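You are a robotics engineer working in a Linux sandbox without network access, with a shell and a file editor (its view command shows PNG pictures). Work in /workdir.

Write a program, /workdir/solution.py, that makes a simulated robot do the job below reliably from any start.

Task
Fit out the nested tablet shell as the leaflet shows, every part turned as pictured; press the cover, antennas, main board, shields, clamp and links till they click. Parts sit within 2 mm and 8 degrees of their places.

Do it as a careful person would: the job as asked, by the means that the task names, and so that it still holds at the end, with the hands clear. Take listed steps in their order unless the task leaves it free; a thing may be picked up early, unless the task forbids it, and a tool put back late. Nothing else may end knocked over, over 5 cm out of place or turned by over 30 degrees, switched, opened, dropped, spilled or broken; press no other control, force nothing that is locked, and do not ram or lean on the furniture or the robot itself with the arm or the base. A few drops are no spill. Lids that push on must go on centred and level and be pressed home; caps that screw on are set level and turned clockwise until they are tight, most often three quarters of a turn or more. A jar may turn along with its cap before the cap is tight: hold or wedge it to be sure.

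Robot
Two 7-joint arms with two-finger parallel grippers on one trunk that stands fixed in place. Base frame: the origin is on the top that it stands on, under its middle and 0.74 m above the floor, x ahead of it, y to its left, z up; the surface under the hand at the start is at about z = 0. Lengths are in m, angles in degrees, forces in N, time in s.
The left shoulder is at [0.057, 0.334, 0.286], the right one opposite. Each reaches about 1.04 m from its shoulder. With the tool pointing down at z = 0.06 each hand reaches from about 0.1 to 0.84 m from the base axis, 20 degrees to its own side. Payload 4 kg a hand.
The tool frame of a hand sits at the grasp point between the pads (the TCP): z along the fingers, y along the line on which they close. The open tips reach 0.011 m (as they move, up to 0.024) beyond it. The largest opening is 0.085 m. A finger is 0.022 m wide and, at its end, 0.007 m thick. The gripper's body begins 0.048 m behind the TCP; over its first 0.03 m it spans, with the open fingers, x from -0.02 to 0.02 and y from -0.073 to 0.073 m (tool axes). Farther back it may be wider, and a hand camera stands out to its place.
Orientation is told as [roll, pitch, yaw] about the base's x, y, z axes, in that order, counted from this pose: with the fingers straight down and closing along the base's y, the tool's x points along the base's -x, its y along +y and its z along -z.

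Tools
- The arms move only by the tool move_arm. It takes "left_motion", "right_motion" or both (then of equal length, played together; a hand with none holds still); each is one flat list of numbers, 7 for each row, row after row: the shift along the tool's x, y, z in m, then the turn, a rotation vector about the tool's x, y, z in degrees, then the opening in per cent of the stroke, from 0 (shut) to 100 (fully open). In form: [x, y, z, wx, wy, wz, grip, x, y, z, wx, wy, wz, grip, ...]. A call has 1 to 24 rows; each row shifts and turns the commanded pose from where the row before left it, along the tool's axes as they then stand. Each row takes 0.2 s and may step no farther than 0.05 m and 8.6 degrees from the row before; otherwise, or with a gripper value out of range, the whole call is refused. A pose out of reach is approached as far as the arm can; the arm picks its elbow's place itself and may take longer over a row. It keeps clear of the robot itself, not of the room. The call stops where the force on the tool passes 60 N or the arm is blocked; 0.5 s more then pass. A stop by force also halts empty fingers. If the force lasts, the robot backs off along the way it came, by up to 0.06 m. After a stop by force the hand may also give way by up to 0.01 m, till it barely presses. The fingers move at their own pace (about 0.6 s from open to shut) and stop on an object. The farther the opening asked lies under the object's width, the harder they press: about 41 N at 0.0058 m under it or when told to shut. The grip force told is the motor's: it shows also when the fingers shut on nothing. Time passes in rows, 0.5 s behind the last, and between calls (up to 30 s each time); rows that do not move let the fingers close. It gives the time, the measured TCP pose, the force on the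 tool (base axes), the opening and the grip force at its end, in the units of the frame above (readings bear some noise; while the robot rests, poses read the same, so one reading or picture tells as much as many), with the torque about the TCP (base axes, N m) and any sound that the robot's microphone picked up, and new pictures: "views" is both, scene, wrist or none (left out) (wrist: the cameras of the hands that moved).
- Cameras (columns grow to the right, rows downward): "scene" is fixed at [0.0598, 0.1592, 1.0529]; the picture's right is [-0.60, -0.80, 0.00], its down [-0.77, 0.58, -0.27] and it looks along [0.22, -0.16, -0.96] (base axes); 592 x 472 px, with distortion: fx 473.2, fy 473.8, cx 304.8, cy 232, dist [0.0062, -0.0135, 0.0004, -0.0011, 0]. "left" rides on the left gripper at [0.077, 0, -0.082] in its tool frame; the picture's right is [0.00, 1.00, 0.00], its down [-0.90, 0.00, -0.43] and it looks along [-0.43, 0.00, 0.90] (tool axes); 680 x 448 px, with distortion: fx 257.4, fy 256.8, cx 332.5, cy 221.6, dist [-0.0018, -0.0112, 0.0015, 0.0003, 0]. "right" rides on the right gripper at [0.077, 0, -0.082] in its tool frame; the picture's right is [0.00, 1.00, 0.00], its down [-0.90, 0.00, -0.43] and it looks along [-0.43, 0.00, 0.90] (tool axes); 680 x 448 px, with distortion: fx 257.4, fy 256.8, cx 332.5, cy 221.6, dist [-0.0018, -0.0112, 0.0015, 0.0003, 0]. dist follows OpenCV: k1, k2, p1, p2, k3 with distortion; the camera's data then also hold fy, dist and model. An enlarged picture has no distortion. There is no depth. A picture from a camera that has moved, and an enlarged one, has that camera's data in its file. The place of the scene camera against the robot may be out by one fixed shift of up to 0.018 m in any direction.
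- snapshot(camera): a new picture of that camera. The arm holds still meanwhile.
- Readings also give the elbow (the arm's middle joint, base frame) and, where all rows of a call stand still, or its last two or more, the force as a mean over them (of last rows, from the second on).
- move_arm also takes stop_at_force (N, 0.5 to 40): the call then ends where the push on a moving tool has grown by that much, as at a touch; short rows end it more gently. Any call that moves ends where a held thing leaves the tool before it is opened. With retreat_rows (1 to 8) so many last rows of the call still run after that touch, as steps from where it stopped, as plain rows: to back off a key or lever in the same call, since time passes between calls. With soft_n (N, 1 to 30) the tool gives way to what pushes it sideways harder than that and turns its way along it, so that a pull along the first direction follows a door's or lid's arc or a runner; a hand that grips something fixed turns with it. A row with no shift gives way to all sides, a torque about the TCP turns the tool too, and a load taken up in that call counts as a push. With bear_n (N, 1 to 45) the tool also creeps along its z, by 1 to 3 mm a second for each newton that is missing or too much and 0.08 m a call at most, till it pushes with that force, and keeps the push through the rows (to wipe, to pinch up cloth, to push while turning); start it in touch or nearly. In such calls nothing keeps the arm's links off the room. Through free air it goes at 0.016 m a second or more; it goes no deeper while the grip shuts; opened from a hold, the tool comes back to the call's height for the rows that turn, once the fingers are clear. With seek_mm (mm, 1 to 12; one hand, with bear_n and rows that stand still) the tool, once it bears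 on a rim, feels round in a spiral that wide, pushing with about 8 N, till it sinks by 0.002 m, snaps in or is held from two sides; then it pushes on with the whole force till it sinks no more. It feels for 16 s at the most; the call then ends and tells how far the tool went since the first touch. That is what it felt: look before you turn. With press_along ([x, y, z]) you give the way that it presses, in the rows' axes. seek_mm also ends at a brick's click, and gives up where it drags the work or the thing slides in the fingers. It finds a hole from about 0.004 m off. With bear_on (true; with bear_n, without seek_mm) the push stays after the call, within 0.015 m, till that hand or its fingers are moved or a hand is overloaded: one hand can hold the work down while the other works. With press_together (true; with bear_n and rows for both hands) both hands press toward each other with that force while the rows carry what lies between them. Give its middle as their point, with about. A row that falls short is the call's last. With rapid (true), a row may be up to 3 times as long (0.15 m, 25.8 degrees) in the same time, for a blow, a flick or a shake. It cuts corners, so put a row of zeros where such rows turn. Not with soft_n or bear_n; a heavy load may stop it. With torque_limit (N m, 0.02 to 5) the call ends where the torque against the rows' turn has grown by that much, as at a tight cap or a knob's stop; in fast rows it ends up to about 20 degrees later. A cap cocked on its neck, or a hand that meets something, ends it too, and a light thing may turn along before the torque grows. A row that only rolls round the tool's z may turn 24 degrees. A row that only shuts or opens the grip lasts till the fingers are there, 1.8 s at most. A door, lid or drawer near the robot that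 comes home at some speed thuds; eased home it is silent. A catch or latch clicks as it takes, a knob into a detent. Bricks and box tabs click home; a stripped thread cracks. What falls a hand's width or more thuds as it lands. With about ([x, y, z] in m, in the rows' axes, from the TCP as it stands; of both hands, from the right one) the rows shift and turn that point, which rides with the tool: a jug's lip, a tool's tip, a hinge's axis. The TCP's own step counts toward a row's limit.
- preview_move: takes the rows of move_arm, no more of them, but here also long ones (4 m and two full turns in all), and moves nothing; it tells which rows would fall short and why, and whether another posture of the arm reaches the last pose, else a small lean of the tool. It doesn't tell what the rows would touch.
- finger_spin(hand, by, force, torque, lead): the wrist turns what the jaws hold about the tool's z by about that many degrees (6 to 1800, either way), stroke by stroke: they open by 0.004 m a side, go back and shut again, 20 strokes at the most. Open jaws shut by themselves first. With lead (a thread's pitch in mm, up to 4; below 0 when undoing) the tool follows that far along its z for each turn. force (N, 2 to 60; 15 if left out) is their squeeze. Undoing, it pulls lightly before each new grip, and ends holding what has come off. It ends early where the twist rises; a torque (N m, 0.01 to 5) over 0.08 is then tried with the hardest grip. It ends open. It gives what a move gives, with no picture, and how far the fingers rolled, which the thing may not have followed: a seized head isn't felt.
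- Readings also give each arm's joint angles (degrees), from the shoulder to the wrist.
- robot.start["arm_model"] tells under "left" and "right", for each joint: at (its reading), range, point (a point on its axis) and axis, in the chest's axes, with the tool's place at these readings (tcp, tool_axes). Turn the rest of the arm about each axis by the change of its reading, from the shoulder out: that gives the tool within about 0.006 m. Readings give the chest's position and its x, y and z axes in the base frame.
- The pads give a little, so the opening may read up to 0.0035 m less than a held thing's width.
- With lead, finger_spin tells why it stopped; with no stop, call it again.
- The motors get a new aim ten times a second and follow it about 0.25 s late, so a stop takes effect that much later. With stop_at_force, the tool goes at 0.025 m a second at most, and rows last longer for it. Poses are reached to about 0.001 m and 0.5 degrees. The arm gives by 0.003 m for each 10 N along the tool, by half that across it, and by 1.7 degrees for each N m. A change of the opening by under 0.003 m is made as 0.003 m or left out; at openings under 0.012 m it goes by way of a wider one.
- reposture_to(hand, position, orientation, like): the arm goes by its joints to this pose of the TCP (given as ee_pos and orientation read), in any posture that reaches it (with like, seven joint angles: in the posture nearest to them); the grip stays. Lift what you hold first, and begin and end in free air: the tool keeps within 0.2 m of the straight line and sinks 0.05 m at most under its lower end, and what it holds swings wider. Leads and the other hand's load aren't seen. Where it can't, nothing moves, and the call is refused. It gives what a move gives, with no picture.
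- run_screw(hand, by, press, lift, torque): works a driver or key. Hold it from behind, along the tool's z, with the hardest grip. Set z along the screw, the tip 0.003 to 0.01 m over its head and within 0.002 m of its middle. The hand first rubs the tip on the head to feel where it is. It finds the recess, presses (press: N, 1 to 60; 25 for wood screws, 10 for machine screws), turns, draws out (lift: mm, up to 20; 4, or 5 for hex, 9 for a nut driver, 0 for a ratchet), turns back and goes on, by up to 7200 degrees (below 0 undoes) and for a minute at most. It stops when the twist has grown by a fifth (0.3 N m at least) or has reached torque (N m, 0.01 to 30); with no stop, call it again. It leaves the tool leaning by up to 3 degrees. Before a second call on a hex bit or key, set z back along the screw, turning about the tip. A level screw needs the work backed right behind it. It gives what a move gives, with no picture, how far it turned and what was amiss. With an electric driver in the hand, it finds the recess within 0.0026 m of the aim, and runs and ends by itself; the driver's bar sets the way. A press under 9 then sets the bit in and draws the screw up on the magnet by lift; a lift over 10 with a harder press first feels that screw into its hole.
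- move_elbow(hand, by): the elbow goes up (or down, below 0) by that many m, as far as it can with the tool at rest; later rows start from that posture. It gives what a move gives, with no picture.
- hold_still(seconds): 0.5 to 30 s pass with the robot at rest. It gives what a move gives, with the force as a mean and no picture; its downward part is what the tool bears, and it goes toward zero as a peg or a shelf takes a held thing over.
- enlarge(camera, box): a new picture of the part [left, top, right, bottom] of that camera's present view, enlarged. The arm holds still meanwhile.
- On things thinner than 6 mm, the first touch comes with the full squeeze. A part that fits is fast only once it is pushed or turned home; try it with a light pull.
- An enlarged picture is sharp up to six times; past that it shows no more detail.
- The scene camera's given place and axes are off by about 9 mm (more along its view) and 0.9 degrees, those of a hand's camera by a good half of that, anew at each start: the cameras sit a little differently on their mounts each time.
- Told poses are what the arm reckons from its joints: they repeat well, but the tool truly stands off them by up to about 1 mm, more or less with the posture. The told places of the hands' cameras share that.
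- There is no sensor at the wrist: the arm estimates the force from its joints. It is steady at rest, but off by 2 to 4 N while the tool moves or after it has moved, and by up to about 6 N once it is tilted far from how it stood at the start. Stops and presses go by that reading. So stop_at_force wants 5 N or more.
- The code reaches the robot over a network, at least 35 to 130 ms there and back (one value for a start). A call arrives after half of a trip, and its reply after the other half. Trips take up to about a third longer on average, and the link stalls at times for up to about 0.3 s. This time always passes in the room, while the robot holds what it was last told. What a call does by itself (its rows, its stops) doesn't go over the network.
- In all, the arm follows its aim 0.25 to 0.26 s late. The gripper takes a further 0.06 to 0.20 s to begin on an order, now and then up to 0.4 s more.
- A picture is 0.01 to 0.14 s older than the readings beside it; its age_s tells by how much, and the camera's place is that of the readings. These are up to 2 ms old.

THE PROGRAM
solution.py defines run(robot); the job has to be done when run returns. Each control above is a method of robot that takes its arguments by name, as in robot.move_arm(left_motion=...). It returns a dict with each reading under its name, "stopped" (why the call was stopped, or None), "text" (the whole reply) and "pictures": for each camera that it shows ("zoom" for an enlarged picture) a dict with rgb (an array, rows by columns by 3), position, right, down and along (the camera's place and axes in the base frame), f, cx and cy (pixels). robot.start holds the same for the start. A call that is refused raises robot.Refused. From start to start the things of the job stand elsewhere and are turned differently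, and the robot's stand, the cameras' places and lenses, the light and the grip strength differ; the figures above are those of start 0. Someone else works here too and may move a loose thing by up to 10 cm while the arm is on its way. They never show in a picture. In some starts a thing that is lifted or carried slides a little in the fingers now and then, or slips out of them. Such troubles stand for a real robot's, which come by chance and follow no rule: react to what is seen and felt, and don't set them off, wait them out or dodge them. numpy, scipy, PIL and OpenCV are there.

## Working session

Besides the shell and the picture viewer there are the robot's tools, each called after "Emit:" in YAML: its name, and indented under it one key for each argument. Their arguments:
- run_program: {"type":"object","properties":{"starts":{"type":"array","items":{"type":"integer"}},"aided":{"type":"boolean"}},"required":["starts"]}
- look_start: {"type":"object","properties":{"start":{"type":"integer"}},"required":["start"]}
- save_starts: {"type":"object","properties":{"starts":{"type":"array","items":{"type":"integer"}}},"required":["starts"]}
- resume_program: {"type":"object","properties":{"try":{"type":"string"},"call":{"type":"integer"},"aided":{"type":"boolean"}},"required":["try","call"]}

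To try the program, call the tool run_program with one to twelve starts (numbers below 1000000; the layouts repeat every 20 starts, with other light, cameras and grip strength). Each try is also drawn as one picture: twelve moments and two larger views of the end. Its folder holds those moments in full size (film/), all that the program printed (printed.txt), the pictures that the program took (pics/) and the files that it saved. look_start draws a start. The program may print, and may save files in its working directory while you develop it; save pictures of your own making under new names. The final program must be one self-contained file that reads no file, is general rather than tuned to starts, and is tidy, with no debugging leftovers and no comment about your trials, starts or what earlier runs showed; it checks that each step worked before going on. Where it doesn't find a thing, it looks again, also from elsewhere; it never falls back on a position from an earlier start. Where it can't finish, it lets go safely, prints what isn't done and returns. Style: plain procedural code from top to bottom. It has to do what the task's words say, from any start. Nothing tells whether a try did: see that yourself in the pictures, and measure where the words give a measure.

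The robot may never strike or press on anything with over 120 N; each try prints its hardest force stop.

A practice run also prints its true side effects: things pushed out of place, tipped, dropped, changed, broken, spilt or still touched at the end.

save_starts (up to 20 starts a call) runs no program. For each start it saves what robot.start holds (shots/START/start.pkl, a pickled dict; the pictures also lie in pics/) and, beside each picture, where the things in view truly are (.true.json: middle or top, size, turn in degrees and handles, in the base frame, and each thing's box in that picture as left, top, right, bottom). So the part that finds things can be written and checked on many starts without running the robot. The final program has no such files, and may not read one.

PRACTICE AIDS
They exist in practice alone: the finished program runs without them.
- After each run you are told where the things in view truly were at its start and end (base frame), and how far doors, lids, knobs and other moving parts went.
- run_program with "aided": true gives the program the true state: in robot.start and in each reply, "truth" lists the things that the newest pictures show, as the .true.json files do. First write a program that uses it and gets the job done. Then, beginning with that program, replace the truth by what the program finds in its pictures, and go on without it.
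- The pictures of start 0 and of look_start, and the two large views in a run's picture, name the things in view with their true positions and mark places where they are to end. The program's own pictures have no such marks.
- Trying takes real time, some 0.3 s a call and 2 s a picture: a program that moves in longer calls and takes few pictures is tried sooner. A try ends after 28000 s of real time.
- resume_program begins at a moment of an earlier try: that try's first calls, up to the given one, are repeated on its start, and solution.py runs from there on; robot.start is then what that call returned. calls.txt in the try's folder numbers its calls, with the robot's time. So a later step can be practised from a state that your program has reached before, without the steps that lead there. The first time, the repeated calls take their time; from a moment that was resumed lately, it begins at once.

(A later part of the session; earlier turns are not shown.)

```bash
cd /workdir && wc -l src/*.py devlib.py && cat mk.sh && cat src/a_motion.py
```

```text
   434 src/a_motion.py
   154 src/b_shell.py
   284 src/c_parts.py
   299 src/d_plan.py
   228 src/e_look.py
   182 src/f_handle.py
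   191 src/g_run.py
   226 devlib.py
  1998 total
#!/bin/bash
# mk.sh "python args for dev_run"
cat src/*.py devlib.py > solution.py
printf '\ndef run(robot):\n    dev_run(robot,%s)\n' "$1" >> solution.py
python3 -c "import ast;ast.parse(open('solution.py').read())"
from collections import Counter, namedtuple
from functools import lru_cache
from itertools import product
from types import SimpleNamespace

import cv2
import numpy as np
from scipy.ndimage import gaussian_filter1d, maximum_filter1d
from scipy.optimize import least_squares
from scipy.spatial.transform import Rotation

# A frame maps its own points to the base: origin + axes @ point.
Frame = namedtuple("Frame", "origin axes")
# A pose of a hand: its TCP, its turn about the vertical, its lean about the closing line and the slope of that line.
Pose = namedtuple("Pose", "position yaw lean roll", defaults=[0.0, 0.0])

UP = np.array([0.0, 0.0, 1.0])
ORIGIN = Frame(np.zeros(3), np.eye(3))
FINGERS_DOWN = np.diag([-1.0, 1.0, -1.0])
STROKE = 85.0
CLEAR_HEIGHT = 65.0
UPPER_ARM, FOREARM, WRIST_BEHIND = 420.8, 314.3, 309.5
WRIST_REACH = (252.0, 715.0)
LEAST_SHOULDER_BEND, LEAST_WRIST_BEND = np.radians([12, 5])
WRIST_DEAD_ZONE = 25.0
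# How far the fingertips reach beyond the TCP at these openings.
TIP_GAPS = [0.0, 12.0, 21.0, 30.0, 45.0, 50.5, 69.0, 85.0]
TIP_REACH = [23.9, 24.0, 23.8, 23.3, 21.6, 20.6, 16.3, 10.8]
# The outermost points of a hand in its tool frame: fingertips, knuckles, camera and wrist.
HAND_OUTLINE = np.array([(x, y * side, z) for side in (-1, 1) for x, y, z in (
    (11, 40, 20), (-11, 40, 20), (20, 73, -48), (-20, 73, -48), (98, 20, -68), (50, 50, -140), (-50, 50, -140))])
CAMERA_SEAT = np.array([77.0, 0.0, -82.0])
# Ways to look at a point: so many degrees further ahead, so many aside, and with the hand leaning so.
OTHER_SIGHTS = [(0, 0, 0), (-12, 0, 0), (13, 0, 0), (26, 0, 0), (0, 12, 0), (0, -12, 0), (0, 24, 0), (0, -24, 0),
                (16, 0, -15), (26, 0, -25), (18, 24, -15), (18, -24, -15), (36, 0, -35), (30, 24, -30), (30, -24, -30)]


class Trouble(Exception):
    """A step did not work out."""


class Missing(Trouble):
    """A part is not where it was thought to be."""


class OutOfSight(Missing):
    """A hand cannot bring its camera over a place."""


# ---------------------------------------------------------------- geometry

def turn(axis, degrees):
    return Rotation.from_euler(axis, degrees, degrees=True).as_matrix()


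def small_turn(vector):
    return Rotation.from_rotvec(vector, degrees=True).as_matrix()


def wrap(degrees, period=360.0):
    return (degrees + period / 2) % period - period / 2


def leg(hypotenuse, other_leg):
    return np.sqrt(max(hypotenuse ** 2 - other_leg ** 2, 0))


def level_frame(x, y, z, yaw):
    return Frame(np.array([x, y, z], float), turn("z", yaw))


def yaw_of(frame):
    return np.degrees(np.arctan2(frame.axes[1, 0], frame.axes[0, 0]))


def tilt_of(frame):
    return np.degrees(np.arccos(np.clip(frame.axes[2, 2], -1, 1)))


def outward(frame, points):
    return frame.origin + np.asarray(points, float) @ frame.axes.T


def inward(frame, points):
    return (np.asarray(points, float) - frame.origin) @ frame.axes


def compose(outer, inner):
    return Frame(outward(outer, inner.origin), outer.axes @ inner.axes)


def relative(outer, frame):
    return Frame(inward(outer, frame.origin), outer.axes.T @ frame.axes)


def at_level(frame, level):
    return frame._replace(origin=np.array([*frame.origin[:2], level]))


def levelled(frame):
    return level_frame(*frame.origin, yaw_of(frame))


def nudged(frame, change):
    return compose(frame, Frame(np.asarray(change[:3], float), small_turn(change[3:])))


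def corners(half_x, half_y, z=0.0):
    return np.array([[-half_x, -half_y, z], [half_x, -half_y, z], [half_x, half_y, z], [-half_x, half_y, z]])


def lowest_level(frame, size):
    return outward(frame, corners(size[0] / 2, size[1] / 2))[:, 2].min()


# ---------------------------------------------------------------- moving the hands

def tool_frame(pose):
    return Frame(np.asarray(pose.position, float), turn("ZYX", pose[1:]) @ FINGERS_DOWN)


def pose_of(tool):
    return Pose(tool.origin, *Rotation.from_matrix(tool.axes @ FINGERS_DOWN).as_euler("ZYX", degrees=True))


def raised(pose, by):
    return pose._replace(position=pose.position + UP * by)


def at_height(pose, z):
    return raised(pose, z - pose.position[2])


def make_hand(robot, name):
    """The record of one arm: its readings, its last aim and what is known of its camera."""
    start = robot.start
    shoulder = np.add(start["chest position"], start["arm_model"][name]["point"][1]) * 1000
    hand = SimpleNamespace(robot=robot, name=name, side=1 if name == "left" else -1, shoulder=shoulder,
                           opening=STROKE, tip_error=0.0, shell=None, parked=False, clicked=False)
    take_reading(hand, start)
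    hand.aim = hand.tool
    hand.lens = start["pictures"][name]
    hand.mount = relative(hand.tool, told_camera(hand.lens))
    hand.mount_error = ORIGIN
    pose = pose_of(hand.tool)
    winding = bearing(hand, pose) + 180 - hand.side * hand.joints[6]
    hand.pose = pose._replace(yaw=winding + wrap(pose.yaw - winding))
    return hand


def take_reading(hand, reply):
    axes = turn("xyz", reply[hand.name + "_orientation"]) @ FINGERS_DOWN
    hand.tool = Frame(np.array(reply[hand.name + "_ee_pos"]) * 1000, axes)
    hand.gap = reply[hand.name + "_finger_gap"] * 1000
    hand.squeeze = reply[hand.name + "_gripper_force"]
    hand.force = np.array(reply[hand.name + "_contact_force"])
    hand.joints = reply[hand.name + "_joint angles"]
    hand.clicked |= "snap" in reply["text"] or "click" in reply["text"]


def tip_reach(hand, gap):
    return np.interp(gap, TIP_GAPS, TIP_REACH) + hand.tip_error


def wrist_from_shoulder(hand, pose):
    return outward(tool_frame(pose), [0, 0, -WRIST_BEHIND]) - hand.shoulder


def bearing(hand, pose):
    x, y, _ = wrist_from_shoulder(hand, pose)
    return np.degrees(np.arctan2(y, x))


def unwound(hand, pose):
    """The same pose with its yaw counted so that the last joint stays inside its range on the way."""
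    base = bearing(hand, pose)
    return pose._replace(yaw=base + (pose.yaw - base) % 360)


def clear_of_room(hand, pose):
    """Whether the hand keeps off the leaflet that leans behind the shell, and off the ends of the bench."""
    if hand.shell is None:
        return True
    x, y, z = inward(hand.shell, outward(tool_frame(pose), HAND_OUTLINE)).T
    return bool(np.all((np.abs(x) < 640) & (y < np.where(np.abs(x) < 290, 135 + z / 2, 350))))


def clear_of_other_arm(hand, pose):
    """Whether the wrist keeps off the other arm, which leans forward when it is parked, and the hand off its foot."""
    tool, foot = tool_frame(pose), hand.shoulder[:2] * [1, -1]
    return (np.linalg.norm(outward(tool, [0, 0, -WRIST_BEHIND])[:2] - foot - [35, 0]) > 128
            and np.linalg.norm(outward(tool, HAND_OUTLINE)[:, :2] - foot, axis=1).min() > 80)


def out_of_range(hand, pose):
    """How far the wrist is too far out (above 0) or too far in (below 0).
    Too far in is also where the upper arm would stand upright, or the hand come in line with the forearm."""
    x, y, z = wrist_from_shoulder(hand, pose)
    radius = np.hypot(x, y)
    near, far = (leg(reach, z) for reach in WRIST_REACH)
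    upper, fore = LEAST_SHOULDER_BEND, LEAST_WRIST_BEND + np.arcsin(tool_frame(pose).axes[:2, 2] @ [x, y] / radius)
    near = max(near, UPPER_ARM * np.sin(upper) + leg(FOREARM, UPPER_ARM * np.cos(upper) - z),
               FOREARM * np.sin(fore) + leg(UPPER_ARM, FOREARM * np.cos(fore) + z))
    return radius - np.clip(radius, near, far)


def within_reach(hand, pose):
    return (out_of_range(hand, pose) == 0 and clear_of_room(hand, pose) and clear_of_other_arm(hand, pose)
            and abs(wrap(pose.yaw - bearing(hand, pose))) >= WRIST_DEAD_ZONE)


def path(hand, start, goal, step, angle):
    """Tool frames from start to goal: a straight line, bent where the wrist would come too near or too far."""
    at_ends = [0, out_of_range(hand, start), out_of_range(hand, goal)]
    line = np.linspace([*start.position, *start[1:]], [*goal.position, *goal[1:]], 40)
    for row in line[1:-1]:
        pose = Pose(row[:3], *row[3:])
        excess = out_of_range(hand, pose)
        row[:3] -= turn("z", bearing(hand, pose))[:, 0] * (excess - np.clip(excess, min(at_ends), max(at_ends)))
    steps = np.diff(line, axis=0)
    lengths = np.maximum(np.linalg.norm(steps[:, :3], axis=1) / step, np.linalg.norm(steps[:, 3:], axis=1) / angle)
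    gone = np.cumsum([0, *(lengths + 1e-9)])
    stops = np.linspace(0, gone[-1], int(np.ceil(gone[-1])) + 1)[1:]
    rows = np.column_stack([np.interp(stops, gone, column) for column in line.T])
    return [tool_frame(Pose(row[:3], *row[3:])) for row in rows]


def rows_along(start, frames, opening):
    rows = []
    for before, frame in zip([start] + frames, frames):
        step = relative(before, frame)
        spin = Rotation.from_matrix(step.axes).as_rotvec(degrees=True)
        rows += [*(step.origin / 1000), *spin, np.clip(100 * opening / STROKE, 0, 100)]
    return [float(value) for value in rows]


def send(hand, frames, **options):
    """Moves the tool through these frames and gives the reply of the last call."""
    hand.parked = False
    for first in range(0, len(frames), 24):
        batch = frames[first:first + 24]
        motion = {hand.name + "_motion": rows_along(hand.aim, batch, hand.opening)}
        reply = hand.robot.move_arm(**motion, views="none", **options)
        take_reading(hand, reply)
        hand.aim = batch[-1]
        if reply["stopped"] or "fell short" in reply["text"]:
            hand.aim, hand.pose = hand.tool, unwound(hand, pose_of(hand.tool))
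            break
    return reply


def trust_reading(hand, share):
    """In free air the measured pose tells where the robot's own aim lies."""
    error = relative(hand.aim, hand.tool)
    spin = Rotation.from_matrix(error.axes).as_rotvec(degrees=True)
    hand.aim = compose(hand.aim, Frame(error.origin * share, small_turn(spin * share)))


def move(hand, goal, step=35.0, **options):
    """One move to the goal, which may end in contact."""
    goal = unwound(hand, goal)
    frames = path(hand, hand.pose, goal, step, 7.5)
    hand.pose = goal
    return send(hand, frames, **options)


def go(hand, goal, step=35.0, across=5.0, upward=5.0):
    """Moves through free air and checks that the hand got there; it aims anew till it is within these bounds."""
    for _ in range(12):
        drift = 5 + 0.02 * np.linalg.norm(goal.position - hand.pose.position)
        reply = move(hand, goal, step)
        miss = hand.tool.origin - goal.position
        if reply["stopped"] or np.linalg.norm(miss) > drift or np.linalg.norm(hand.force) > 15:
            raise Trouble(f"the {hand.name} hand did not get through ({reply['stopped'] or 'something holds it back'})")
        trust_reading(hand, 1 - 1.2 / max(np.linalg.norm(miss), 2))
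        if np.all(np.abs(miss) <= [across, across, upward]):
            break


def travel(hand, goal, height, step=35.0):
    """Goes up to a free height, across, and down to the goal."""
    height = max(height, min(goal.position[2], hand.pose.position[2]))
    if hand.pose.position[2] < height - 1:
        go(hand, at_height(hand.pose, height), step)
    go(hand, at_height(goal, max(height, goal.position[2])), step)
    if goal.position[2] < height:
        go(hand, goal, step)


def set_opening(hand, opening):
    hand.opening = opening
    return send(hand, [hand.aim])


def can_follow(hand, poses):
    """Whether the arm reaches these poses one after the other, clear of the rest of the robot."""
    if not all(within_reach(hand, pose) for pose in poses):
        return False
    poses = [unwound(hand, pose) for pose in poses]
    onward = [frame for start, goal in zip(poses, poses[1:]) for frame in path(hand, start, goal, 100.0, 45.0)]
    if not all(clear_of_room(hand, pose_of(frame)) for frame in onward):
        return False
    frames = path(hand, hand.pose, poses[0], 150.0, 60.0) + onward
    motion = {hand.name + "_motion": rows_along(hand.aim, frames[:24], hand.opening)}
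    try:
        return "fall short" not in hand.robot.preview_move(**motion)["text"]
    except hand.robot.Refused:
        return False


def askew(hand, degrees):
    """Whether the elbow has wandered to one side by so much, or over the shoulder."""
    return abs(hand.joints[2]) > degrees or hand.joints[1] < 0


def park(hand):
    """Takes the hand high up in front of its shoulder, clear of the work and of the other arm, with the elbow upright."""
    if hand.parked:
        return
    poses = {angle: Pose(hand.shoulder + turn("z", hand.side * angle) @ [405, 0, 195], 180.0) for angle in (0, 10, 20)}
    angle = max(angle for angle, pose in poses.items() if angle == 0 or hand.shell and within_reach(hand, pose))
    move(hand, at_height(hand.pose, max(hand.pose.position[2], 110.0)))
    move(hand, poses[angle])
    if askew(hand, 25) or hand.pose.position[2] != poses[angle].position[2]:
        try:
            take_reading(hand, hand.robot.reposture_to(hand=hand.name, position=list(poses[angle].position / 1000),
                                                       orientation=[0, 0, 180], like=[-angle, 15, 0, 58, 0, 107, angle]))
        except hand.robot.Refused:
            take_reading(hand, hand.robot.move_elbow(hand=hand.name, by=0.2))
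        hand.aim, hand.pose = hand.tool, unwound(hand, pose_of(hand.tool))
    if np.linalg.norm(hand.tool.origin - poses[angle].position) > 20:
        raise Trouble(f"the {hand.name} hand does not get out of the way")
    hand.parked = True


def take_turn(hand, hands):
    """Gives the bench to one hand."""
    for each in sorted(hands, key=lambda each: each is hand):
        if each is not hand or askew(each, 55):
            park(each)


# ---------------------------------------------------------------- pictures

def told_camera(picture):
    left, _, right = np.linalg.svd(np.array([picture["right"], picture["down"], picture["along"]]).T)
    return Frame(np.array(picture["position"]) * 1000, left @ right)


def make_view(hand, picture):
    """A picture with its camera's frame; the camera's place is reckoned from the TCP, on which it rides."""
    axes = told_camera(picture).axes
    told = Frame(hand.tool.origin + axes @ hand.mount.axes.T @ hand.mount.origin, axes)
    return SimpleNamespace(image=picture["rgb"], told=told, camera=compose(told, hand.mount_error), tool=hand.tool,
                           focal=np.array([picture["f"], picture.get("fy", picture["f"])]), dist=picture.get("dist"),
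                           centre=np.array([picture["cx"], picture["cy"]]) - 0.5)


def project(view, points):
    seen = inward(view.camera, points)
    flat = seen[..., :2] / np.maximum(seen[..., 2:], 1.0)
    if view.dist is not None:
        k1, k2, p1, p2, k3 = view.dist
        x, y = flat[..., 0], flat[..., 1]
        r2 = np.minimum(x * x + y * y, 3.0)
        radial = 1 + r2 * (k1 + r2 * (k2 + r2 * k3))
        flat = np.stack([x * radial + 2 * p1 * x * y + p2 * (r2 + 2 * x * x),
                         y * radial + p1 * (r2 + 2 * y * y) + 2 * p2 * x * y], -1)
    return flat * view.focal + view.centre


def sample(view, points):
    """The colours at a grid of points, and which of them lie in the picture."""
    pixels = project(view, points).astype(np.float32)
    height, width = view.image.shape[:2]
    inside = np.all((pixels > 1) & (pixels < [width - 2, height - 2]), -1)
    colours = cv2.remap(view.image.astype(np.float32), pixels[..., 0], pixels[..., 1], cv2.INTER_LINEAR)
    return colours, inside


def plan_grid(half_x, half_y, pitch):
    x = np.arange(-round(half_x / pitch), round(half_x / pitch) + 1) * pitch
    y = np.arange(-round(half_y / pitch), round(half_y / pitch) + 1) * pitch
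    return np.stack(np.broadcast_arrays(x[None, :], y[:, None], 0.0), -1)


def wide_view(hand):
    return make_view(hand, hand.robot.snapshot(camera=hand.name)["pictures"][hand.name])


def close_view(hand, points):
    """An enlarged picture that takes in these points, as far as the camera sees them, once the arm is at rest."""
    take_reading(hand, hand.robot.hold_still(seconds=0.5))
    whole = make_view(hand, hand.lens)
    whole.camera = compose(compose(hand.tool, hand.mount), hand.mount_error)
    pixels = project(whole, points)
    size = np.array(whole.image.shape[1::-1])
    low, high = np.clip(pixels.min(0), 0, size), np.clip(pixels.max(0), 0, size)
    extent = np.maximum(high - low, size / 6)
    low = np.clip((low + high - extent) / 2, 0, size - extent)
    box = [int(value) for value in (*low, *(low + extent))]
    return make_view(hand, hand.robot.enlarge(camera=hand.name, box=box)["pictures"]["zoom"])


def pose_to_see(point, yaw, lean, height, ahead, aside):
    """The pose at which the camera sees the point so many degrees ahead of straight down, and so many aside."""
    sight = turn("z", yaw) @ [np.tan(np.radians(ahead)), np.tan(np.radians(aside)), -1]
    camera = point - sight * (height - CAMERA_SEAT[2] - point[2])
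    return Pose(camera - outward(tool_frame(Pose(ORIGIN.origin, yaw, lean)), CAMERA_SEAT), yaw, lean)


def across_body(hand, pose):
    """By how many degrees the arm reaches farther over to the other side than is easy."""
    return max(-hand.side * bearing(hand, pose) - 65, 0)


def viewpoints(hand, point, yaw, height, ahead=7, turns=(0, 45, -45, 90, -90, 135, -135, 180)):
    """The poses from which the camera sees a point, each with how far it is from the one asked for."""
    options = []
    for turned, higher, (further, aside, lean) in product(turns, (0, 40, 80, 120, 160), OTHER_SIGHTS):
        pose = pose_to_see(point, yaw + turned, lean, height + higher, ahead + further, aside)
        if within_reach(hand, pose):
            degrees = abs(aside) + abs(further) - lean / 2 + across_body(hand, pose)
            options.append((abs(turned) / 90 + higher / 40 + degrees / 11, pose))
    return options


def go_to_look(hand, options):
    """Goes with open fingers to the cheapest of these poses that the arm can get to."""
    for _, pose in sorted(options, key=lambda option: option[0])[:12]:
        if can_follow(hand, [pose]):
            hand.opening = STROKE
            return travel(hand, pose, CLEAR_HEIGHT)
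    raise OutOfSight(f"the {hand.name} camera cannot get there")
```

```bash
cd /workdir && cat src/b_shell.py src/c_parts.py
```

```text
# ---------------------------------------------------------------- the shell

FLOOR = 13.5
BOSSES = np.array([(-22, -67), (12, -67), (72, -66), (110, -64), (-111, -30), (-111, 30),
                   (20, 67), (72, 66), (110, 64)], float)
BOSSES = np.column_stack([BOSSES, np.full(len(BOSSES), 2.75)])


def spot_rectangle(grey, grid, half, bands, step):
    """Where a rectangle fits a plan picture best, and how well; 'bands' tells how bright it is up to how far out."""
    reach = np.hypot(*half) + max(bands)
    points = plan_grid(reach, reach, np.linalg.norm(grid[0, 1] - grid[0, 0]))
    best = (0.0, None)
    for yaw in np.arange(-180, 0, step):
        band = np.digitize((np.abs(points @ turn("z", yaw))[..., :2] - half).max(-1), list(bands))
        pattern = np.float32([*bands.values(), 0])[band]
        fit = cv2.matchTemplate(np.float32(grey), pattern, cv2.TM_CCOEFF_NORMED, mask=np.float32(band < len(bands)))
        fit[~np.isfinite(fit) | (fit > 1)] = 0
        row, column = np.add(np.unravel_index(fit.argmax(), fit.shape), len(points) // 2)
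        if fit.max() > best[0]:
            best = (fit.max(), level_frame(*grid[row, column], yaw))
    return best


def spot_nest(view):
    """The rough frame of the nest, a light rim round a dark shell, up to half a turn."""
    grid = plan_grid(350, 650, 2.0) + [*view.camera.origin[:2], FLOOR]
    colours, inside = sample(view, grid)
    grey = np.where(inside, colours.min(-1), np.median(colours[inside]))
    fit, nest = spot_rectangle(grey, grid, (118, 73), {0: 0.0, 14: 1.0, 24: 0.1}, 3.0)
    if fit < 0.5:
        raise Trouble("the nest does not show")
    return nest


def peak_offset(before, at, after):
    return 0.5 * (before - after) / np.minimum(before - 2 * at + after, -1e-9)


def find_bosses(view, shell, search):
    """The shell's brass inserts that show in the view: their numbers and the rays to them."""
    pitch, half = 0.15, 18
    radius = np.linalg.norm(plan_grid(half * pitch, half * pitch, pitch), axis=-1)
    ring = cv2.GaussianBlur(((radius > 0.7) & (radius < 1.65)).astype(np.float32), (0, 0), 1.5)
    numbers, rays = [], []
    for number, boss in enumerate(BOSSES):
        grid = outward(shell, boss + plan_grid(search + half * pitch, search + half * pitch, pitch))
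        colours, inside = sample(view, grid)
        brass = colours[..., 0] - colours[..., 2] + 0.3 * colours.mean(-1)
        fit = cv2.matchTemplate(brass, ring, cv2.TM_CCOEFF_NORMED)
        fit *= cv2.erode(inside.astype(np.uint8), np.ones(ring.shape, np.uint8))[half:-half, half:-half]
        row, column = np.unravel_index(fit.argmax(), fit.shape)
        if fit[row, column] > 0.78 and 0 < min(row, column) and max(row, column) < len(fit) - 1:
            fine = [peak_offset(*fit[row, column - 1:column + 2]), peak_offset(*fit[row - 1:row + 2, column]), 0]
            ray = inward(view.camera, grid[row + half, column + half] + shell.axes @ fine * pitch)
            numbers.append(number)
            rays.append(ray[:2] / ray[2])
    return np.array(numbers, int), np.reshape(rays, (-1, 2))


def boss_misses(camera, shell, numbers, rays):
    """How far, in mm across the line of sight, the inserts lie from the rays to them."""
    seen = inward(camera, outward(shell, BOSSES[numbers]))
    return seen[:, :2] - rays * seen[:, 2:]


def adjust_camera(hand, sightings):
    """Fits the camera's true seat on the hand and the shell's frame to all sightings of the inserts."""
    def unpack(values):
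        mount_error = Frame(values[:3], small_turn(values[3:6]))
        shell = level_frame(*(hand.shell.origin + [*values[6:8], 0]), yaw_of(hand.shell) + values[8])
        return mount_error, shell, values[9:].reshape(-1, 6)

    def misses(values):
        mount_error, shell, arm_errors = unpack(values)
        found = []
        for (told, numbers, rays), error in zip(sightings, arm_errors):
            camera = compose(told, mount_error)
            camera = Frame(camera.origin + error[:3], small_turn(error[3:]) @ camera.axes)
            found.append(boss_misses(camera, shell, numbers, rays).ravel() / 0.05)
        priors = [values[:3] / 6, values[3:6] / 0.6, (arm_errors / [0.3, 0.3, 0.2, 0.06, 0.06, 0.03]).ravel()]
        return np.concatenate(found + priors)

    solution = least_squares(misses, np.zeros(9 + 6 * len(sightings)), loss="soft_l1", f_scale=2.0)
    hand.mount_error, hand.shell, _ = unpack(solution.x)
    return 0.05 * np.median(np.abs(solution.fun[:sum(rays.size for _, _, rays in sightings)]))


def calibrate(hand, shell):
    """Looks at the shell from several sides, to learn where it and this hand's camera truly are."""
    hand.shell, sightings = shell, []
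    for angle, height in ((0, 170), (45, 220), (90, 210), (135, 220), (180, 170), (225, 220), (270, 210), (315, 220)):
        if len(sightings) == 5:
            break
        try:
            yaw = yaw_of(shell) % 180 - 90 + hand.side * angle
            go_to_look(hand, viewpoints(hand, hand.shell.origin, yaw, height, turns=[0]))
        except OutOfSight:
            continue
        view = close_view(hand, outward(hand.shell, corners(130, 85)))
        options = [hand.shell]
        if not sightings:
            options.append(compose(hand.shell, level_frame(0, 0, 0, 180)))
        results = [find_bosses(view, option, 13.0) for option in options]
        best = int(np.argmax([len(numbers) for numbers, _ in results]))
        if len(results[best][0]) >= (4 if sightings else 6):
            hand.shell = options[best]
            sightings.append((view.told, *results[best]))
            miss = adjust_camera(hand, sightings)
    if len(sightings) < 3 or miss > 0.15:
        raise Trouble(f"the {hand.name} camera does not see the shell well enough")


def feel_floor(hand):
    """Touches the shell's floor with the shut fingers, which tells their true height."""
    for spot in ((19, 31, 0), (19, -31, 0), (-73, 0, 0)):
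        for angle in (90, 180):
            above = Pose(outward(hand.shell, spot) + UP * (TIP_REACH[0] + 4), yaw_of(hand.shell) + angle * hand.side)
            if can_follow(hand, [above]):
                hand.opening = 0.0
                travel(hand, above, 90.0)
                move(hand, raised(above, -6.5), step=1.5)
                hand.tip_error = hand.tool.origin[2] + 0.1 - FLOOR - TIP_REACH[0]
                move(hand, raised(above, 30))
                if abs(hand.tip_error) > 1.8:
                    raise Trouble("the shell's floor is not where the camera sees it")
                return
    raise Trouble(f"the {hand.name} hand does not reach the shell")


def find_shell(hands):
    """Looks down from several places until the nest shows, and fits both arms to the shell in it."""
    for x, y in ((400, 100), (400, -100), (400, 300), (400, -300), (460, 150), (360, -100)):
        hand = hands[0] if y > 0 else hands[1]
        pose = Pose(np.array([x, y, 340.0]), 0.0, 15.0)
        pose = pose._replace(yaw=hand.side * max(0, hand.side * bearing(hand, pose) + 35))
        try:
            take_turn(hand, hands)
            if not can_follow(hand, [pose]):
                continue
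            travel(hand, pose, 250.0)
            shell = spot_nest(wide_view(hand))
            for each in sorted(hands, key=lambda each: each.parked):
                take_turn(each, hands)
                calibrate(each, shell)
                feel_floor(each)
                shell = each.shell
            return
        except Trouble as trouble:
            print(f"{trouble}; looking from elsewhere")
            for each in hands:
                each.shell = None
    raise Trouble("the shell is nowhere to be seen")

# ---------------------------------------------------------------- what the parts look like

# A mark is a block or disc of one colour, in the axes that its part has when fitted, with z = 0 at the part's foot.
Mark = namedtuple("Mark", "x y half_x half_y bottom top colour round")
# The first mark of a kind is its body. 'period' is the least turn after which it looks the same, 'skirt' is how far
# its foot hangs down round the stand that it lies on, 'handle' is where to grip it if the body is too thin,
# 'ribbon' tells that one dangles from it, and 'slant' is the shift and turn of the marks against its frame.
Kind = namedtuple("Kind", "name size period marks skirt handle ribbon slant", defaults=[0.0, None, False, (0,) * 6])

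MAT, TABLE, SHELL_GREY = (150, 160, 172), (60, 90, 80), (62, 62, 70)
BLACK, STEEL, WHITE, CREAM = (48, 47, 46), (180, 175, 172), (215, 210, 208), (215, 205, 180)
BEIGE, GOLD, ORANGE, RED = (170, 157, 132), (175, 150, 85), (195, 105, 50), (180, 52, 50)


def block(x, y, length, width, bottom, top, colour):
    return Mark(x, y, length / 2, width / 2, bottom, top, colour, False)


def patch(x, y, length, width, height, colour):
    return block(x, y, length, width, height, height, colour)


def disc(x, y, diameter, bottom, top, colour):
    return Mark(x, y, diameter / 2, diameter / 2, bottom, top, colour, True)


def shield(name, width, colour):
    holes = [disc(x, y * (width / 2 - 4), 1.2, 3, 3, BLACK) for x in (-10, 10) for y in (-1, 1)]
    return Kind(name, (28, width, 3), 180, (block(0, 0, 28, width, 0, 3, colour), *holes), skirt=2.0)


CHARGING_BOARD = Kind("charging board", (25, 44, 3), 360, (
    block(0, 0, 25, 44, 0, 1.4, (40, 38, 36)), block(5.5, 17.9, 12.6, 6.4, 1.4, 2.6, BEIGE),
    block(-7.2, 14.4, 8.4, 13, 1.4, 2.6, STEEL), block(-2.3, 0.2, 7, 14.4, 1.4, 2.6, STEEL),
    block(-8.5, -14.5, 6.2, 13, 1.4, 2.6, BEIGE), block(6.8, -18, 9.8, 6.4, 1.4, 2.6, STEEL),
    block(9.1, 0, 7.6, 8.6, 1.4, 3, STEEL), block(-9.1, 0, 3.6, 12.5, 1.4, 2.4, CREAM),
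    disc(8.3, 11.5, 5.5, 1.4, 1.4, BEIGE), disc(8.3, -11.5, 5.5, 1.4, 1.4, BEIGE), disc(-1.1, -18.1, 4.6, 1.4, 2, STEEL)),
    ribbon=True)
COVER = Kind("port cover", (12, 30, 5), 180, (
    block(0, 0, 12, 30, 0, 5, (215, 205, 192)), disc(0, 12, 2.6, 5, 5, STEEL), disc(0, -12, 2.6, 5, 5, STEEL)))
SPEAKER = Kind("speaker", (20, 30, 6), 180, (
    block(0, 0, 19.7, 29.7, 0.8, 5.2, BLACK), block(0, 0, 15, 23, 5.5, 6, STEEL), patch(0, 0, 10.6, 18.4, 6, (58, 60, 68)),
    patch(0, 0, 6, 14, 6, STEEL)))
MOTOR = Kind("motor", (12, 12, 5), 0, (disc(0, 0, 12, 0, 5, STEEL), disc(0, 0, 8.8, 5, 5, RED)))
JACK = Kind("headphone jack", (14, 12, 6), 360, (
    block(0, 0, 14, 12, 0, 6, (70, 155, 80)), patch(0, 2.45, 5.2, 7.1, 6, BLACK),
    *[patch(x, -4.3, 2.6, 2.8, 6, GOLD) for x in (-4.6, 0, 4.6)]))
KEYS = Kind("volume keys", (24, 12, 6), 360, (
    block(0, -1.7, 24, 8.6, 0, 6, ORANGE), *[block(x, 4.3, 10.8, 3.4, 1, 5, STEEL) for x in (-5.9, 5.9)]))
FRONT_CAMERA = Kind("front camera", (12, 12, 6), 90, (
    block(0, 0, 12, 12, 0, 4.5, BLACK), disc(0, 0, 7.8, 6, 6, STEEL), disc(0, 0, 3.9, 6, 6, (35, 65, 150))))
REAR_CAMERA = Kind("rear camera", (14, 14, 6), 90, (
    block(0, 0, 14, 14, 0, 5.5, (200, 155, 50)), patch(0, 0, 8, 8, 6, (225, 200, 125))))
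ANTENNA = Kind("antenna", (26, 14, 5), 180, (
    block(0, 0, 26, 14, 0, 5, (62, 100, 175)), *[patch(x, 0, 1.3, 9.3, 5, GOLD) for x in (-9, -4.5, 0, 4.5, 9)],
    *[patch(x, y, 4.5, 1.3, 5, GOLD) for x, y in ((-6.75, 4), (-2.25, -4), (2.25, 4), (6.75, -4))]))
MAIN_BOARD = Kind("main board", (50, 88, 4), 360, (
    block(0, 0, 50, 88, 0, 1.6, (35, 100, 55)), block(-17, 0, 16, 14, 1.6, 4, STEEL),
    block(21.5, 0, 7, 14, 1.6, 4, CREAM), block(20, 33, 5.2, 8.2, 1.6, 2.5, CREAM),
    block(20, -33, 5.2, 8.2, 1.6, 2.5, CREAM), patch(-3, 24, 26, 24, 3.5, STEEL), patch(-3, 24, 23.3, 21.3, 3.5, BLACK),
    patch(-3, -22, 26, 16, 3.5, STEEL), patch(-3, -22, 23.3, 13.3, 3.5, BLACK)),
    handle=block(0, 0, 50, 14, 0, 2.2, STEEL))
LARGE_SHIELD = shield("large shield", 26, (205, 202, 198))
SMALL_SHIELD = shield("small shield", 18, (200, 112, 55))
CLAMP = Kind("ribbon clamp", (10, 24, 6), 180, (
    block(0, 0, 10, 24, 0, 6, (210, 180, 45)), disc(0, 9, 2.6, 6, 6, STEEL), disc(0, -9, 2.6, 6, 6, STEEL)))
CELL = Kind("battery cell", (90, 44, 4), 360, (
    block(0, 0, 89.6, 43.6, 0, 4, (170, 168, 168)), block(-40.1, 0, 9.4, 43.6, 0, 4, (205, 140, 35)),
    patch(4.55, 0, 74.2, 38.3, 4, WHITE), patch(4.55, -4.7, 74.2, 1.45, 4, (55, 90, 160))))
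LINK = Kind("battery link", (39, 12, 4), 360, (
    block(0, 0, 39, 12, 2, 4, RED), block(-15, 0, 9, 12, 0, 4, BLACK), patch(15.3, 0, 5.6, 9.1, 4, STEEL)),
    skirt=1.0)


def postures(kind):
    """A part as it looks upright and, if it is small enough to tumble, upside down and on its side.
    Lying so, it is a plain block, with its long side along y."""
    (short, long), height, body = sorted(kind.size[:2]), kind.size[2], kind.marks[0]
    thickness = body.top - body.bottom
    found = [kind]
    if len(kind.marks) == 1 or short > 20:
        return found
    if height >= 4:
        underside = block(0, 0, short, long, 0, height, BLACK if kind is REAR_CAMERA else body.colour)._replace(round=body.round)
        found.append(Kind(kind.name, (short, long, height), min(kind.period, 180), (underside,)))
    if thickness >= 4:
        found.append(Kind(kind.name, (thickness, long, short), 180, (block(0, 0, thickness, long, 0, short, body.colour),)))
    if kind is KEYS:
        buttons = [block(0, y, 4.6, 10.8, 8.4, short, STEEL) for y in (-5.9, 5.9)]
        found.append(found[-1]._replace(marks=(block(0, 0, thickness, long, 0, 8.4, ORANGE), *buttons)))
    return found


def turn_from(kind, frame, goal):
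    """The least turn after which a part at one frame looks as it would at the other."""
    return wrap(yaw_of(relative(frame, goal)), kind.period) if kind.period else 0.0


def aligned(kind, frame, model):
    """Of the frames at which a part looks the same as at this one, the one that is turned most like the model."""
    return nudged(frame, [0, 0, 0, 0, 0, yaw_of(relative(frame, model)) + turn_from(kind, model, frame)])


def topmost_marks(kind, points):
    """The number of the mark that shows at each point from above, or -1 beside the part."""
    numbers = np.full(points.shape[:-1], -1)
    for number, mark in enumerate(kind.marks):
        x, y = np.abs(points[..., 0] - mark.x) / mark.half_x, np.abs(points[..., 1] - mark.y) / mark.half_y
        numbers[(np.hypot(x, y) if mark.round else np.maximum(x, y)) < 1] = number
    return numbers


def paint(kind, points, ground):
    return np.array([mark.colour for mark in kind.marks] + [ground], np.float32)[topmost_marks(kind, points)]


def rim_of(mark, spacing):
    """Points along a mark's outline and the outward directions there."""
    if mark.round:
        angles = np.linspace(0, 2 * np.pi, max(8, int(6.3 * mark.half_x / spacing)), endpoint=False)
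        normals = np.column_stack([np.cos(angles), np.sin(angles)])
        return [mark.x, mark.y] + normals * mark.half_x, normals
    points, normals, half = [], [], np.array([mark.half_x, mark.half_y])
    for normal in np.array([(1.0, 0), (-1, 0), (0, 1), (0, -1)]):
        span = half @ np.abs(normal[::-1]) - 0.5
        count = round(2 * span / spacing)
        for along in (np.arange(count) + 0.5) / max(count, 1) * 2 * span - span:
            points.append([mark.x, mark.y] + normal * half + normal[::-1] * along)
            normals.append(normal)
    return np.array(points), np.array(normals)


@lru_cache(maxsize=None)
def edges_of(kind):
    """Where the colour changes: points at the edges' tops, outward directions, and how far the sides go down."""
    found = []
    for number, mark in enumerate(kind.marks):
        points, normals = rim_of(mark, max(0.7, max(kind.size) / 40))
        inner, outer = (points + normals * step for step in (-0.2, 0.2))
        shows = (topmost_marks(kind, inner) == number) & (topmost_marks(kind, outer) < number)
        shows &= np.any(paint(kind, inner, MAT) != paint(kind, outer, MAT), axis=-1)
        beside = np.array([other.top for other in kind.marks] + [0])[topmost_marks(kind, outer)]
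        depths = mark.top - np.clip(beside, mark.bottom, mark.top)
        found += [(*point, mark.top, *normal, 0, depth)
                  for point, normal, depth in zip(points[shows], normals[shows], depths[shows])]
    found, slant = np.array(found), nudged(ORIGIN, kind.slant)
    return outward(slant, found[:, :3]), found[:, 3:6] @ slant.axes.T, found[:, 6]


# ---------------------------------------------------------------- finding parts in pictures

def tones(colours):
    """Brightness and two hues, such that more or less light only shifts the first."""
    red, green, blue = np.moveaxis(np.log(colours + 20), -1, 0)
    return np.stack([(red + green + blue) / 6, red - blue, green - (red + blue) / 2], -1).astype(np.float32)


def spot_parts(view, kind, middle, half, ground, count):
    """The likeliest rough frames of a part, with their scores, in a square round the middle at that level."""
    pitch = np.clip(max(kind.size) / 30, 0.8, 2.0)
    grid = middle + UP * kind.size[2] + plan_grid(half + max(kind.size), half + max(kind.size), pitch / 2)
    colours, inside = sample(view, grid[:-1, :-1])
    colours[~inside] = np.median(colours[inside], axis=0) if inside.any() else 0
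    picture = tones(cv2.resize(colours, None, fx=0.5, fy=0.5, interpolation=cv2.INTER_AREA))
    radius = np.hypot(*kind.size[:2]) / 2 + 4
    yaws = np.arange(0, kind.period or 1, 6.0 if max(kind.size) > 35 else 10.0)
    fits = []
    for yaw in yaws:
        points = plan_grid(radius, radius, pitch) @ turn("z", yaw)
        pattern = tones(cv2.GaussianBlur(paint(kind, points, ground), (0, 0), 0.7))
        mask = np.all(np.abs(points[..., :2]) < np.array(kind.size[:2]) / 2 + 3.5, -1).astype(np.float32)
        pattern = (pattern - pattern[mask > 0].mean(0)) * mask[..., None]
        spread = cv2.filter2D((picture ** 2).sum(-1), -1, mask) - (cv2.filter2D(picture, -1, mask) ** 2).sum(-1) / mask.sum()
        match = sum(cv2.filter2D(picture[..., n], -1, pattern[..., n]) for n in range(3))
        fits.append(2 * match / (np.maximum(spread, 0) + (pattern ** 2).sum()))
    best, which, places = np.max(fits, axis=0), np.argmax(fits, axis=0), grid[:-1:2, :-1:2] + [pitch / 4, pitch / 4, 0]
    best[np.abs(places - middle)[..., :2].max(-1) > half] = -1
    found = []
    for _ in range(count):
        at = np.unravel_index(best.argmax(), best.shape)
        found.append((best[at], level_frame(*places[at][:2], middle[2], yaws[which[at]])))
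        best[np.linalg.norm(places - places[at], axis=-1) < min(kind.size[:2])] = -1
    return found


def edge_profiles(view, kind, frame, offsets):
    """How sharply, beyond the grain, the colour changes across each edge of the part, and how each edge shifts as it moves."""
    points, normals, depths = edges_of(kind)
    eye = inward(frame, view.camera.origin)
    side_shows = np.sum((eye - points) * normals, -1) > 0
    points = points - np.outer(depths * side_shows, UP)
    colours, inside = sample(view, outward(frame, points[:, None] + offsets[:, None] * normals[:, None]))
    step = offsets[1] - offsets[0]
    blur = max(0.12, 0.8 * np.linalg.norm(eye) / view.focal[0])
    slope = gaussian_filter1d(np.log(colours + 20), blur / step, axis=1, order=1) * 2.5 * blur / step
    rays = points - eye
    facing = normals - np.outer(np.sum(rays * normals, -1) / rays[:, 2], UP)
    strength, seen = np.linalg.norm(slope, axis=-1) * inside, inside[:, len(offsets) // 2]
    grain = min(2 * np.percentile(strength, 25), 0.07)
    return np.maximum(strength - grain, 0)[seen], np.hstack([facing, np.radians(np.cross(points, facing))])[seen]


def slide_onto_edges(view, kind, frame, shift, angle):
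    """Tries all shifts and turns of the part in its own plane, up to these sizes, and gives the best."""
    step, radius = 0.1, np.hypot(*kind.size[:2]) / 2
    count = int((1.5 * shift + np.radians(angle) * radius) / step) + 6
    strength, rates = edge_profiles(view, kind, frame, np.arange(-count, count + 1) * step)
    if not len(strength):
        return frame
    strength = maximum_filter1d(strength / (strength + 0.15), 3, axis=1)
    shifts = np.arange(-shift, shift + 0.01, 0.25)
    turns = np.linspace(-angle, angle, 2 * int(np.radians(angle) * radius / 0.3) + 3) if kind.period else [0.0]
    tries = np.stack(np.meshgrid(shifts, shifts, turns), -1).reshape(-1, 3)
    scores = sum(row[np.rint(tries @ rate[[0, 1, 5]] / step).astype(int) + count] for row, rate in zip(strength, rates))
    x, y, yaw = tries[np.argmax(scores)]
    return nudged(frame, [x, y, 0, 0, 0, yaw])


def settle_on_edges(views, kind, frame, freedom):
    """Fits the frame to the nearest edges, as far as 'freedom' lets it shift and turn; also gives the share that fit."""
    offsets = np.linspace(-1.5, 1.5, 61)
    freedom = np.array(freedom, float) * [1, 1, 1, 1, 1, kind.period > 0] + 1e-3
    total = np.zeros(6)
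    for width in (0.45, 0.35, 0.25, 0.25):
        strength, rates = map(np.concatenate, zip(*[edge_profiles(view, kind, frame, offsets) for view in views]))
        peaks = (strength >= maximum_filter1d(strength, 3, axis=1)) & (strength > 0.04)
        worth = peaks * strength / (strength + 0.15) * np.exp(-0.5 * (offsets / width) ** 2)
        misses, weights = offsets[worth.argmax(1)], worth.max(1, initial=0) / 0.3 ** 2
        change = np.linalg.solve(rates.T * weights @ rates + np.diag(freedom ** -2),
                                 rates.T @ (weights * misses) - total * freedom ** -2)
        frame, total = nudged(frame, change), total + change
    fitting = np.sum((weights > 0) & (np.abs(misses) < 0.26))
    return frame, fitting / max(len(misses), 0.6 * len(views) * len(edges_of(kind)[0]))


def fit_part(view, kind, guess, shift, angle):
    """The part's frame near a guess in the same plane, and the share of its edges that the picture bears out."""
    frame = slide_onto_edges(view, kind, guess, shift, angle)
    frame = slide_onto_edges(view, kind, frame, 1.0, 2.0)
    return settle_on_edges([view], kind, frame, (2, 2, 0, 0, 0, 3))


def either_way(kind, frame):
    """The frame and, if the part looks different that way round, the same frame half a turn on."""
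    return [frame, nudged(frame, [0, 0, 0, 0, 0, 180])][:2 if kind.period == 360 else 1]


def edge_support(view, kind, frame, facing=None):
    """How strongly the picture shows edges just where the part would have them: all, or those that face one way."""
    offsets = np.linspace(-1.0, 1.0, 21)
    strength, rates = edge_profiles(view, kind, frame, offsets)
    if facing is not None:
        strength = strength[rates[:, :2] @ facing > 0.7]
    worth = strength / (strength + 0.1) * np.exp(-0.5 * (offsets / 0.35) ** 2)
    return worth.max(1).sum() / max(len(worth), 1)


def vagueness(views, kind, frame):
    """By how much pictures fail to show what tells a part from its likes: the marks on it or, if it is plain, all its sides."""
    if len(kind.marks) == 1:
        sides = [[edge_support(view, kind, frame, facing) for facing in ((1, 0), (-1, 0), (0, 1), (0, -1))] for view in views]
        return max(0.6 - np.min(sides, axis=1).mean(), 0)
    contrast = np.ptp(tones(np.array([mark.colour for mark in kind.marks])), axis=0).max()
    marks = max(edge_support(view, kind._replace(marks=kind.marks[1:]), frame) for view in views)
    return max(min(0.35 + contrast, 0.62) - marks, 0)


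def colour_miss(view, kind, frame):
    """How far the part's colours lie from those in the picture, whatever the light; marks too fine to show don't count."""
    points = plan_grid(kind.size[0] / 2, kind.size[1] / 2, max(kind.size) / 60).reshape(1, -1, 3)
    numbers = topmost_marks(kind, points)
    points[..., 2] = np.array([mark.top for mark in kind.marks])[numbers]
    colours, inside = sample(view, outward(frame, points))
    pixel = np.linalg.norm(frame.origin - view.camera.origin) / view.focal[0]
    shown = {}
    for number, mark in enumerate(kind.marks):
        if np.sum(inside & (numbers == number)) > 20 and min(mark.half_x, mark.half_y) > 2 * pixel:
            shown.setdefault(mark.colour, []).extend(colours[inside & (numbers == number)])
    if not shown:
        return np.inf
    lit = np.minimum(np.geomspace(0.3, 2.2, 21)[:, None, None] * list(shown), 255)
    misses = tones(np.array([np.median(seen, axis=0) for seen in shown.values()])) - tones(lit)
    return np.linalg.norm(misses, axis=-1).mean(-1).min()
```

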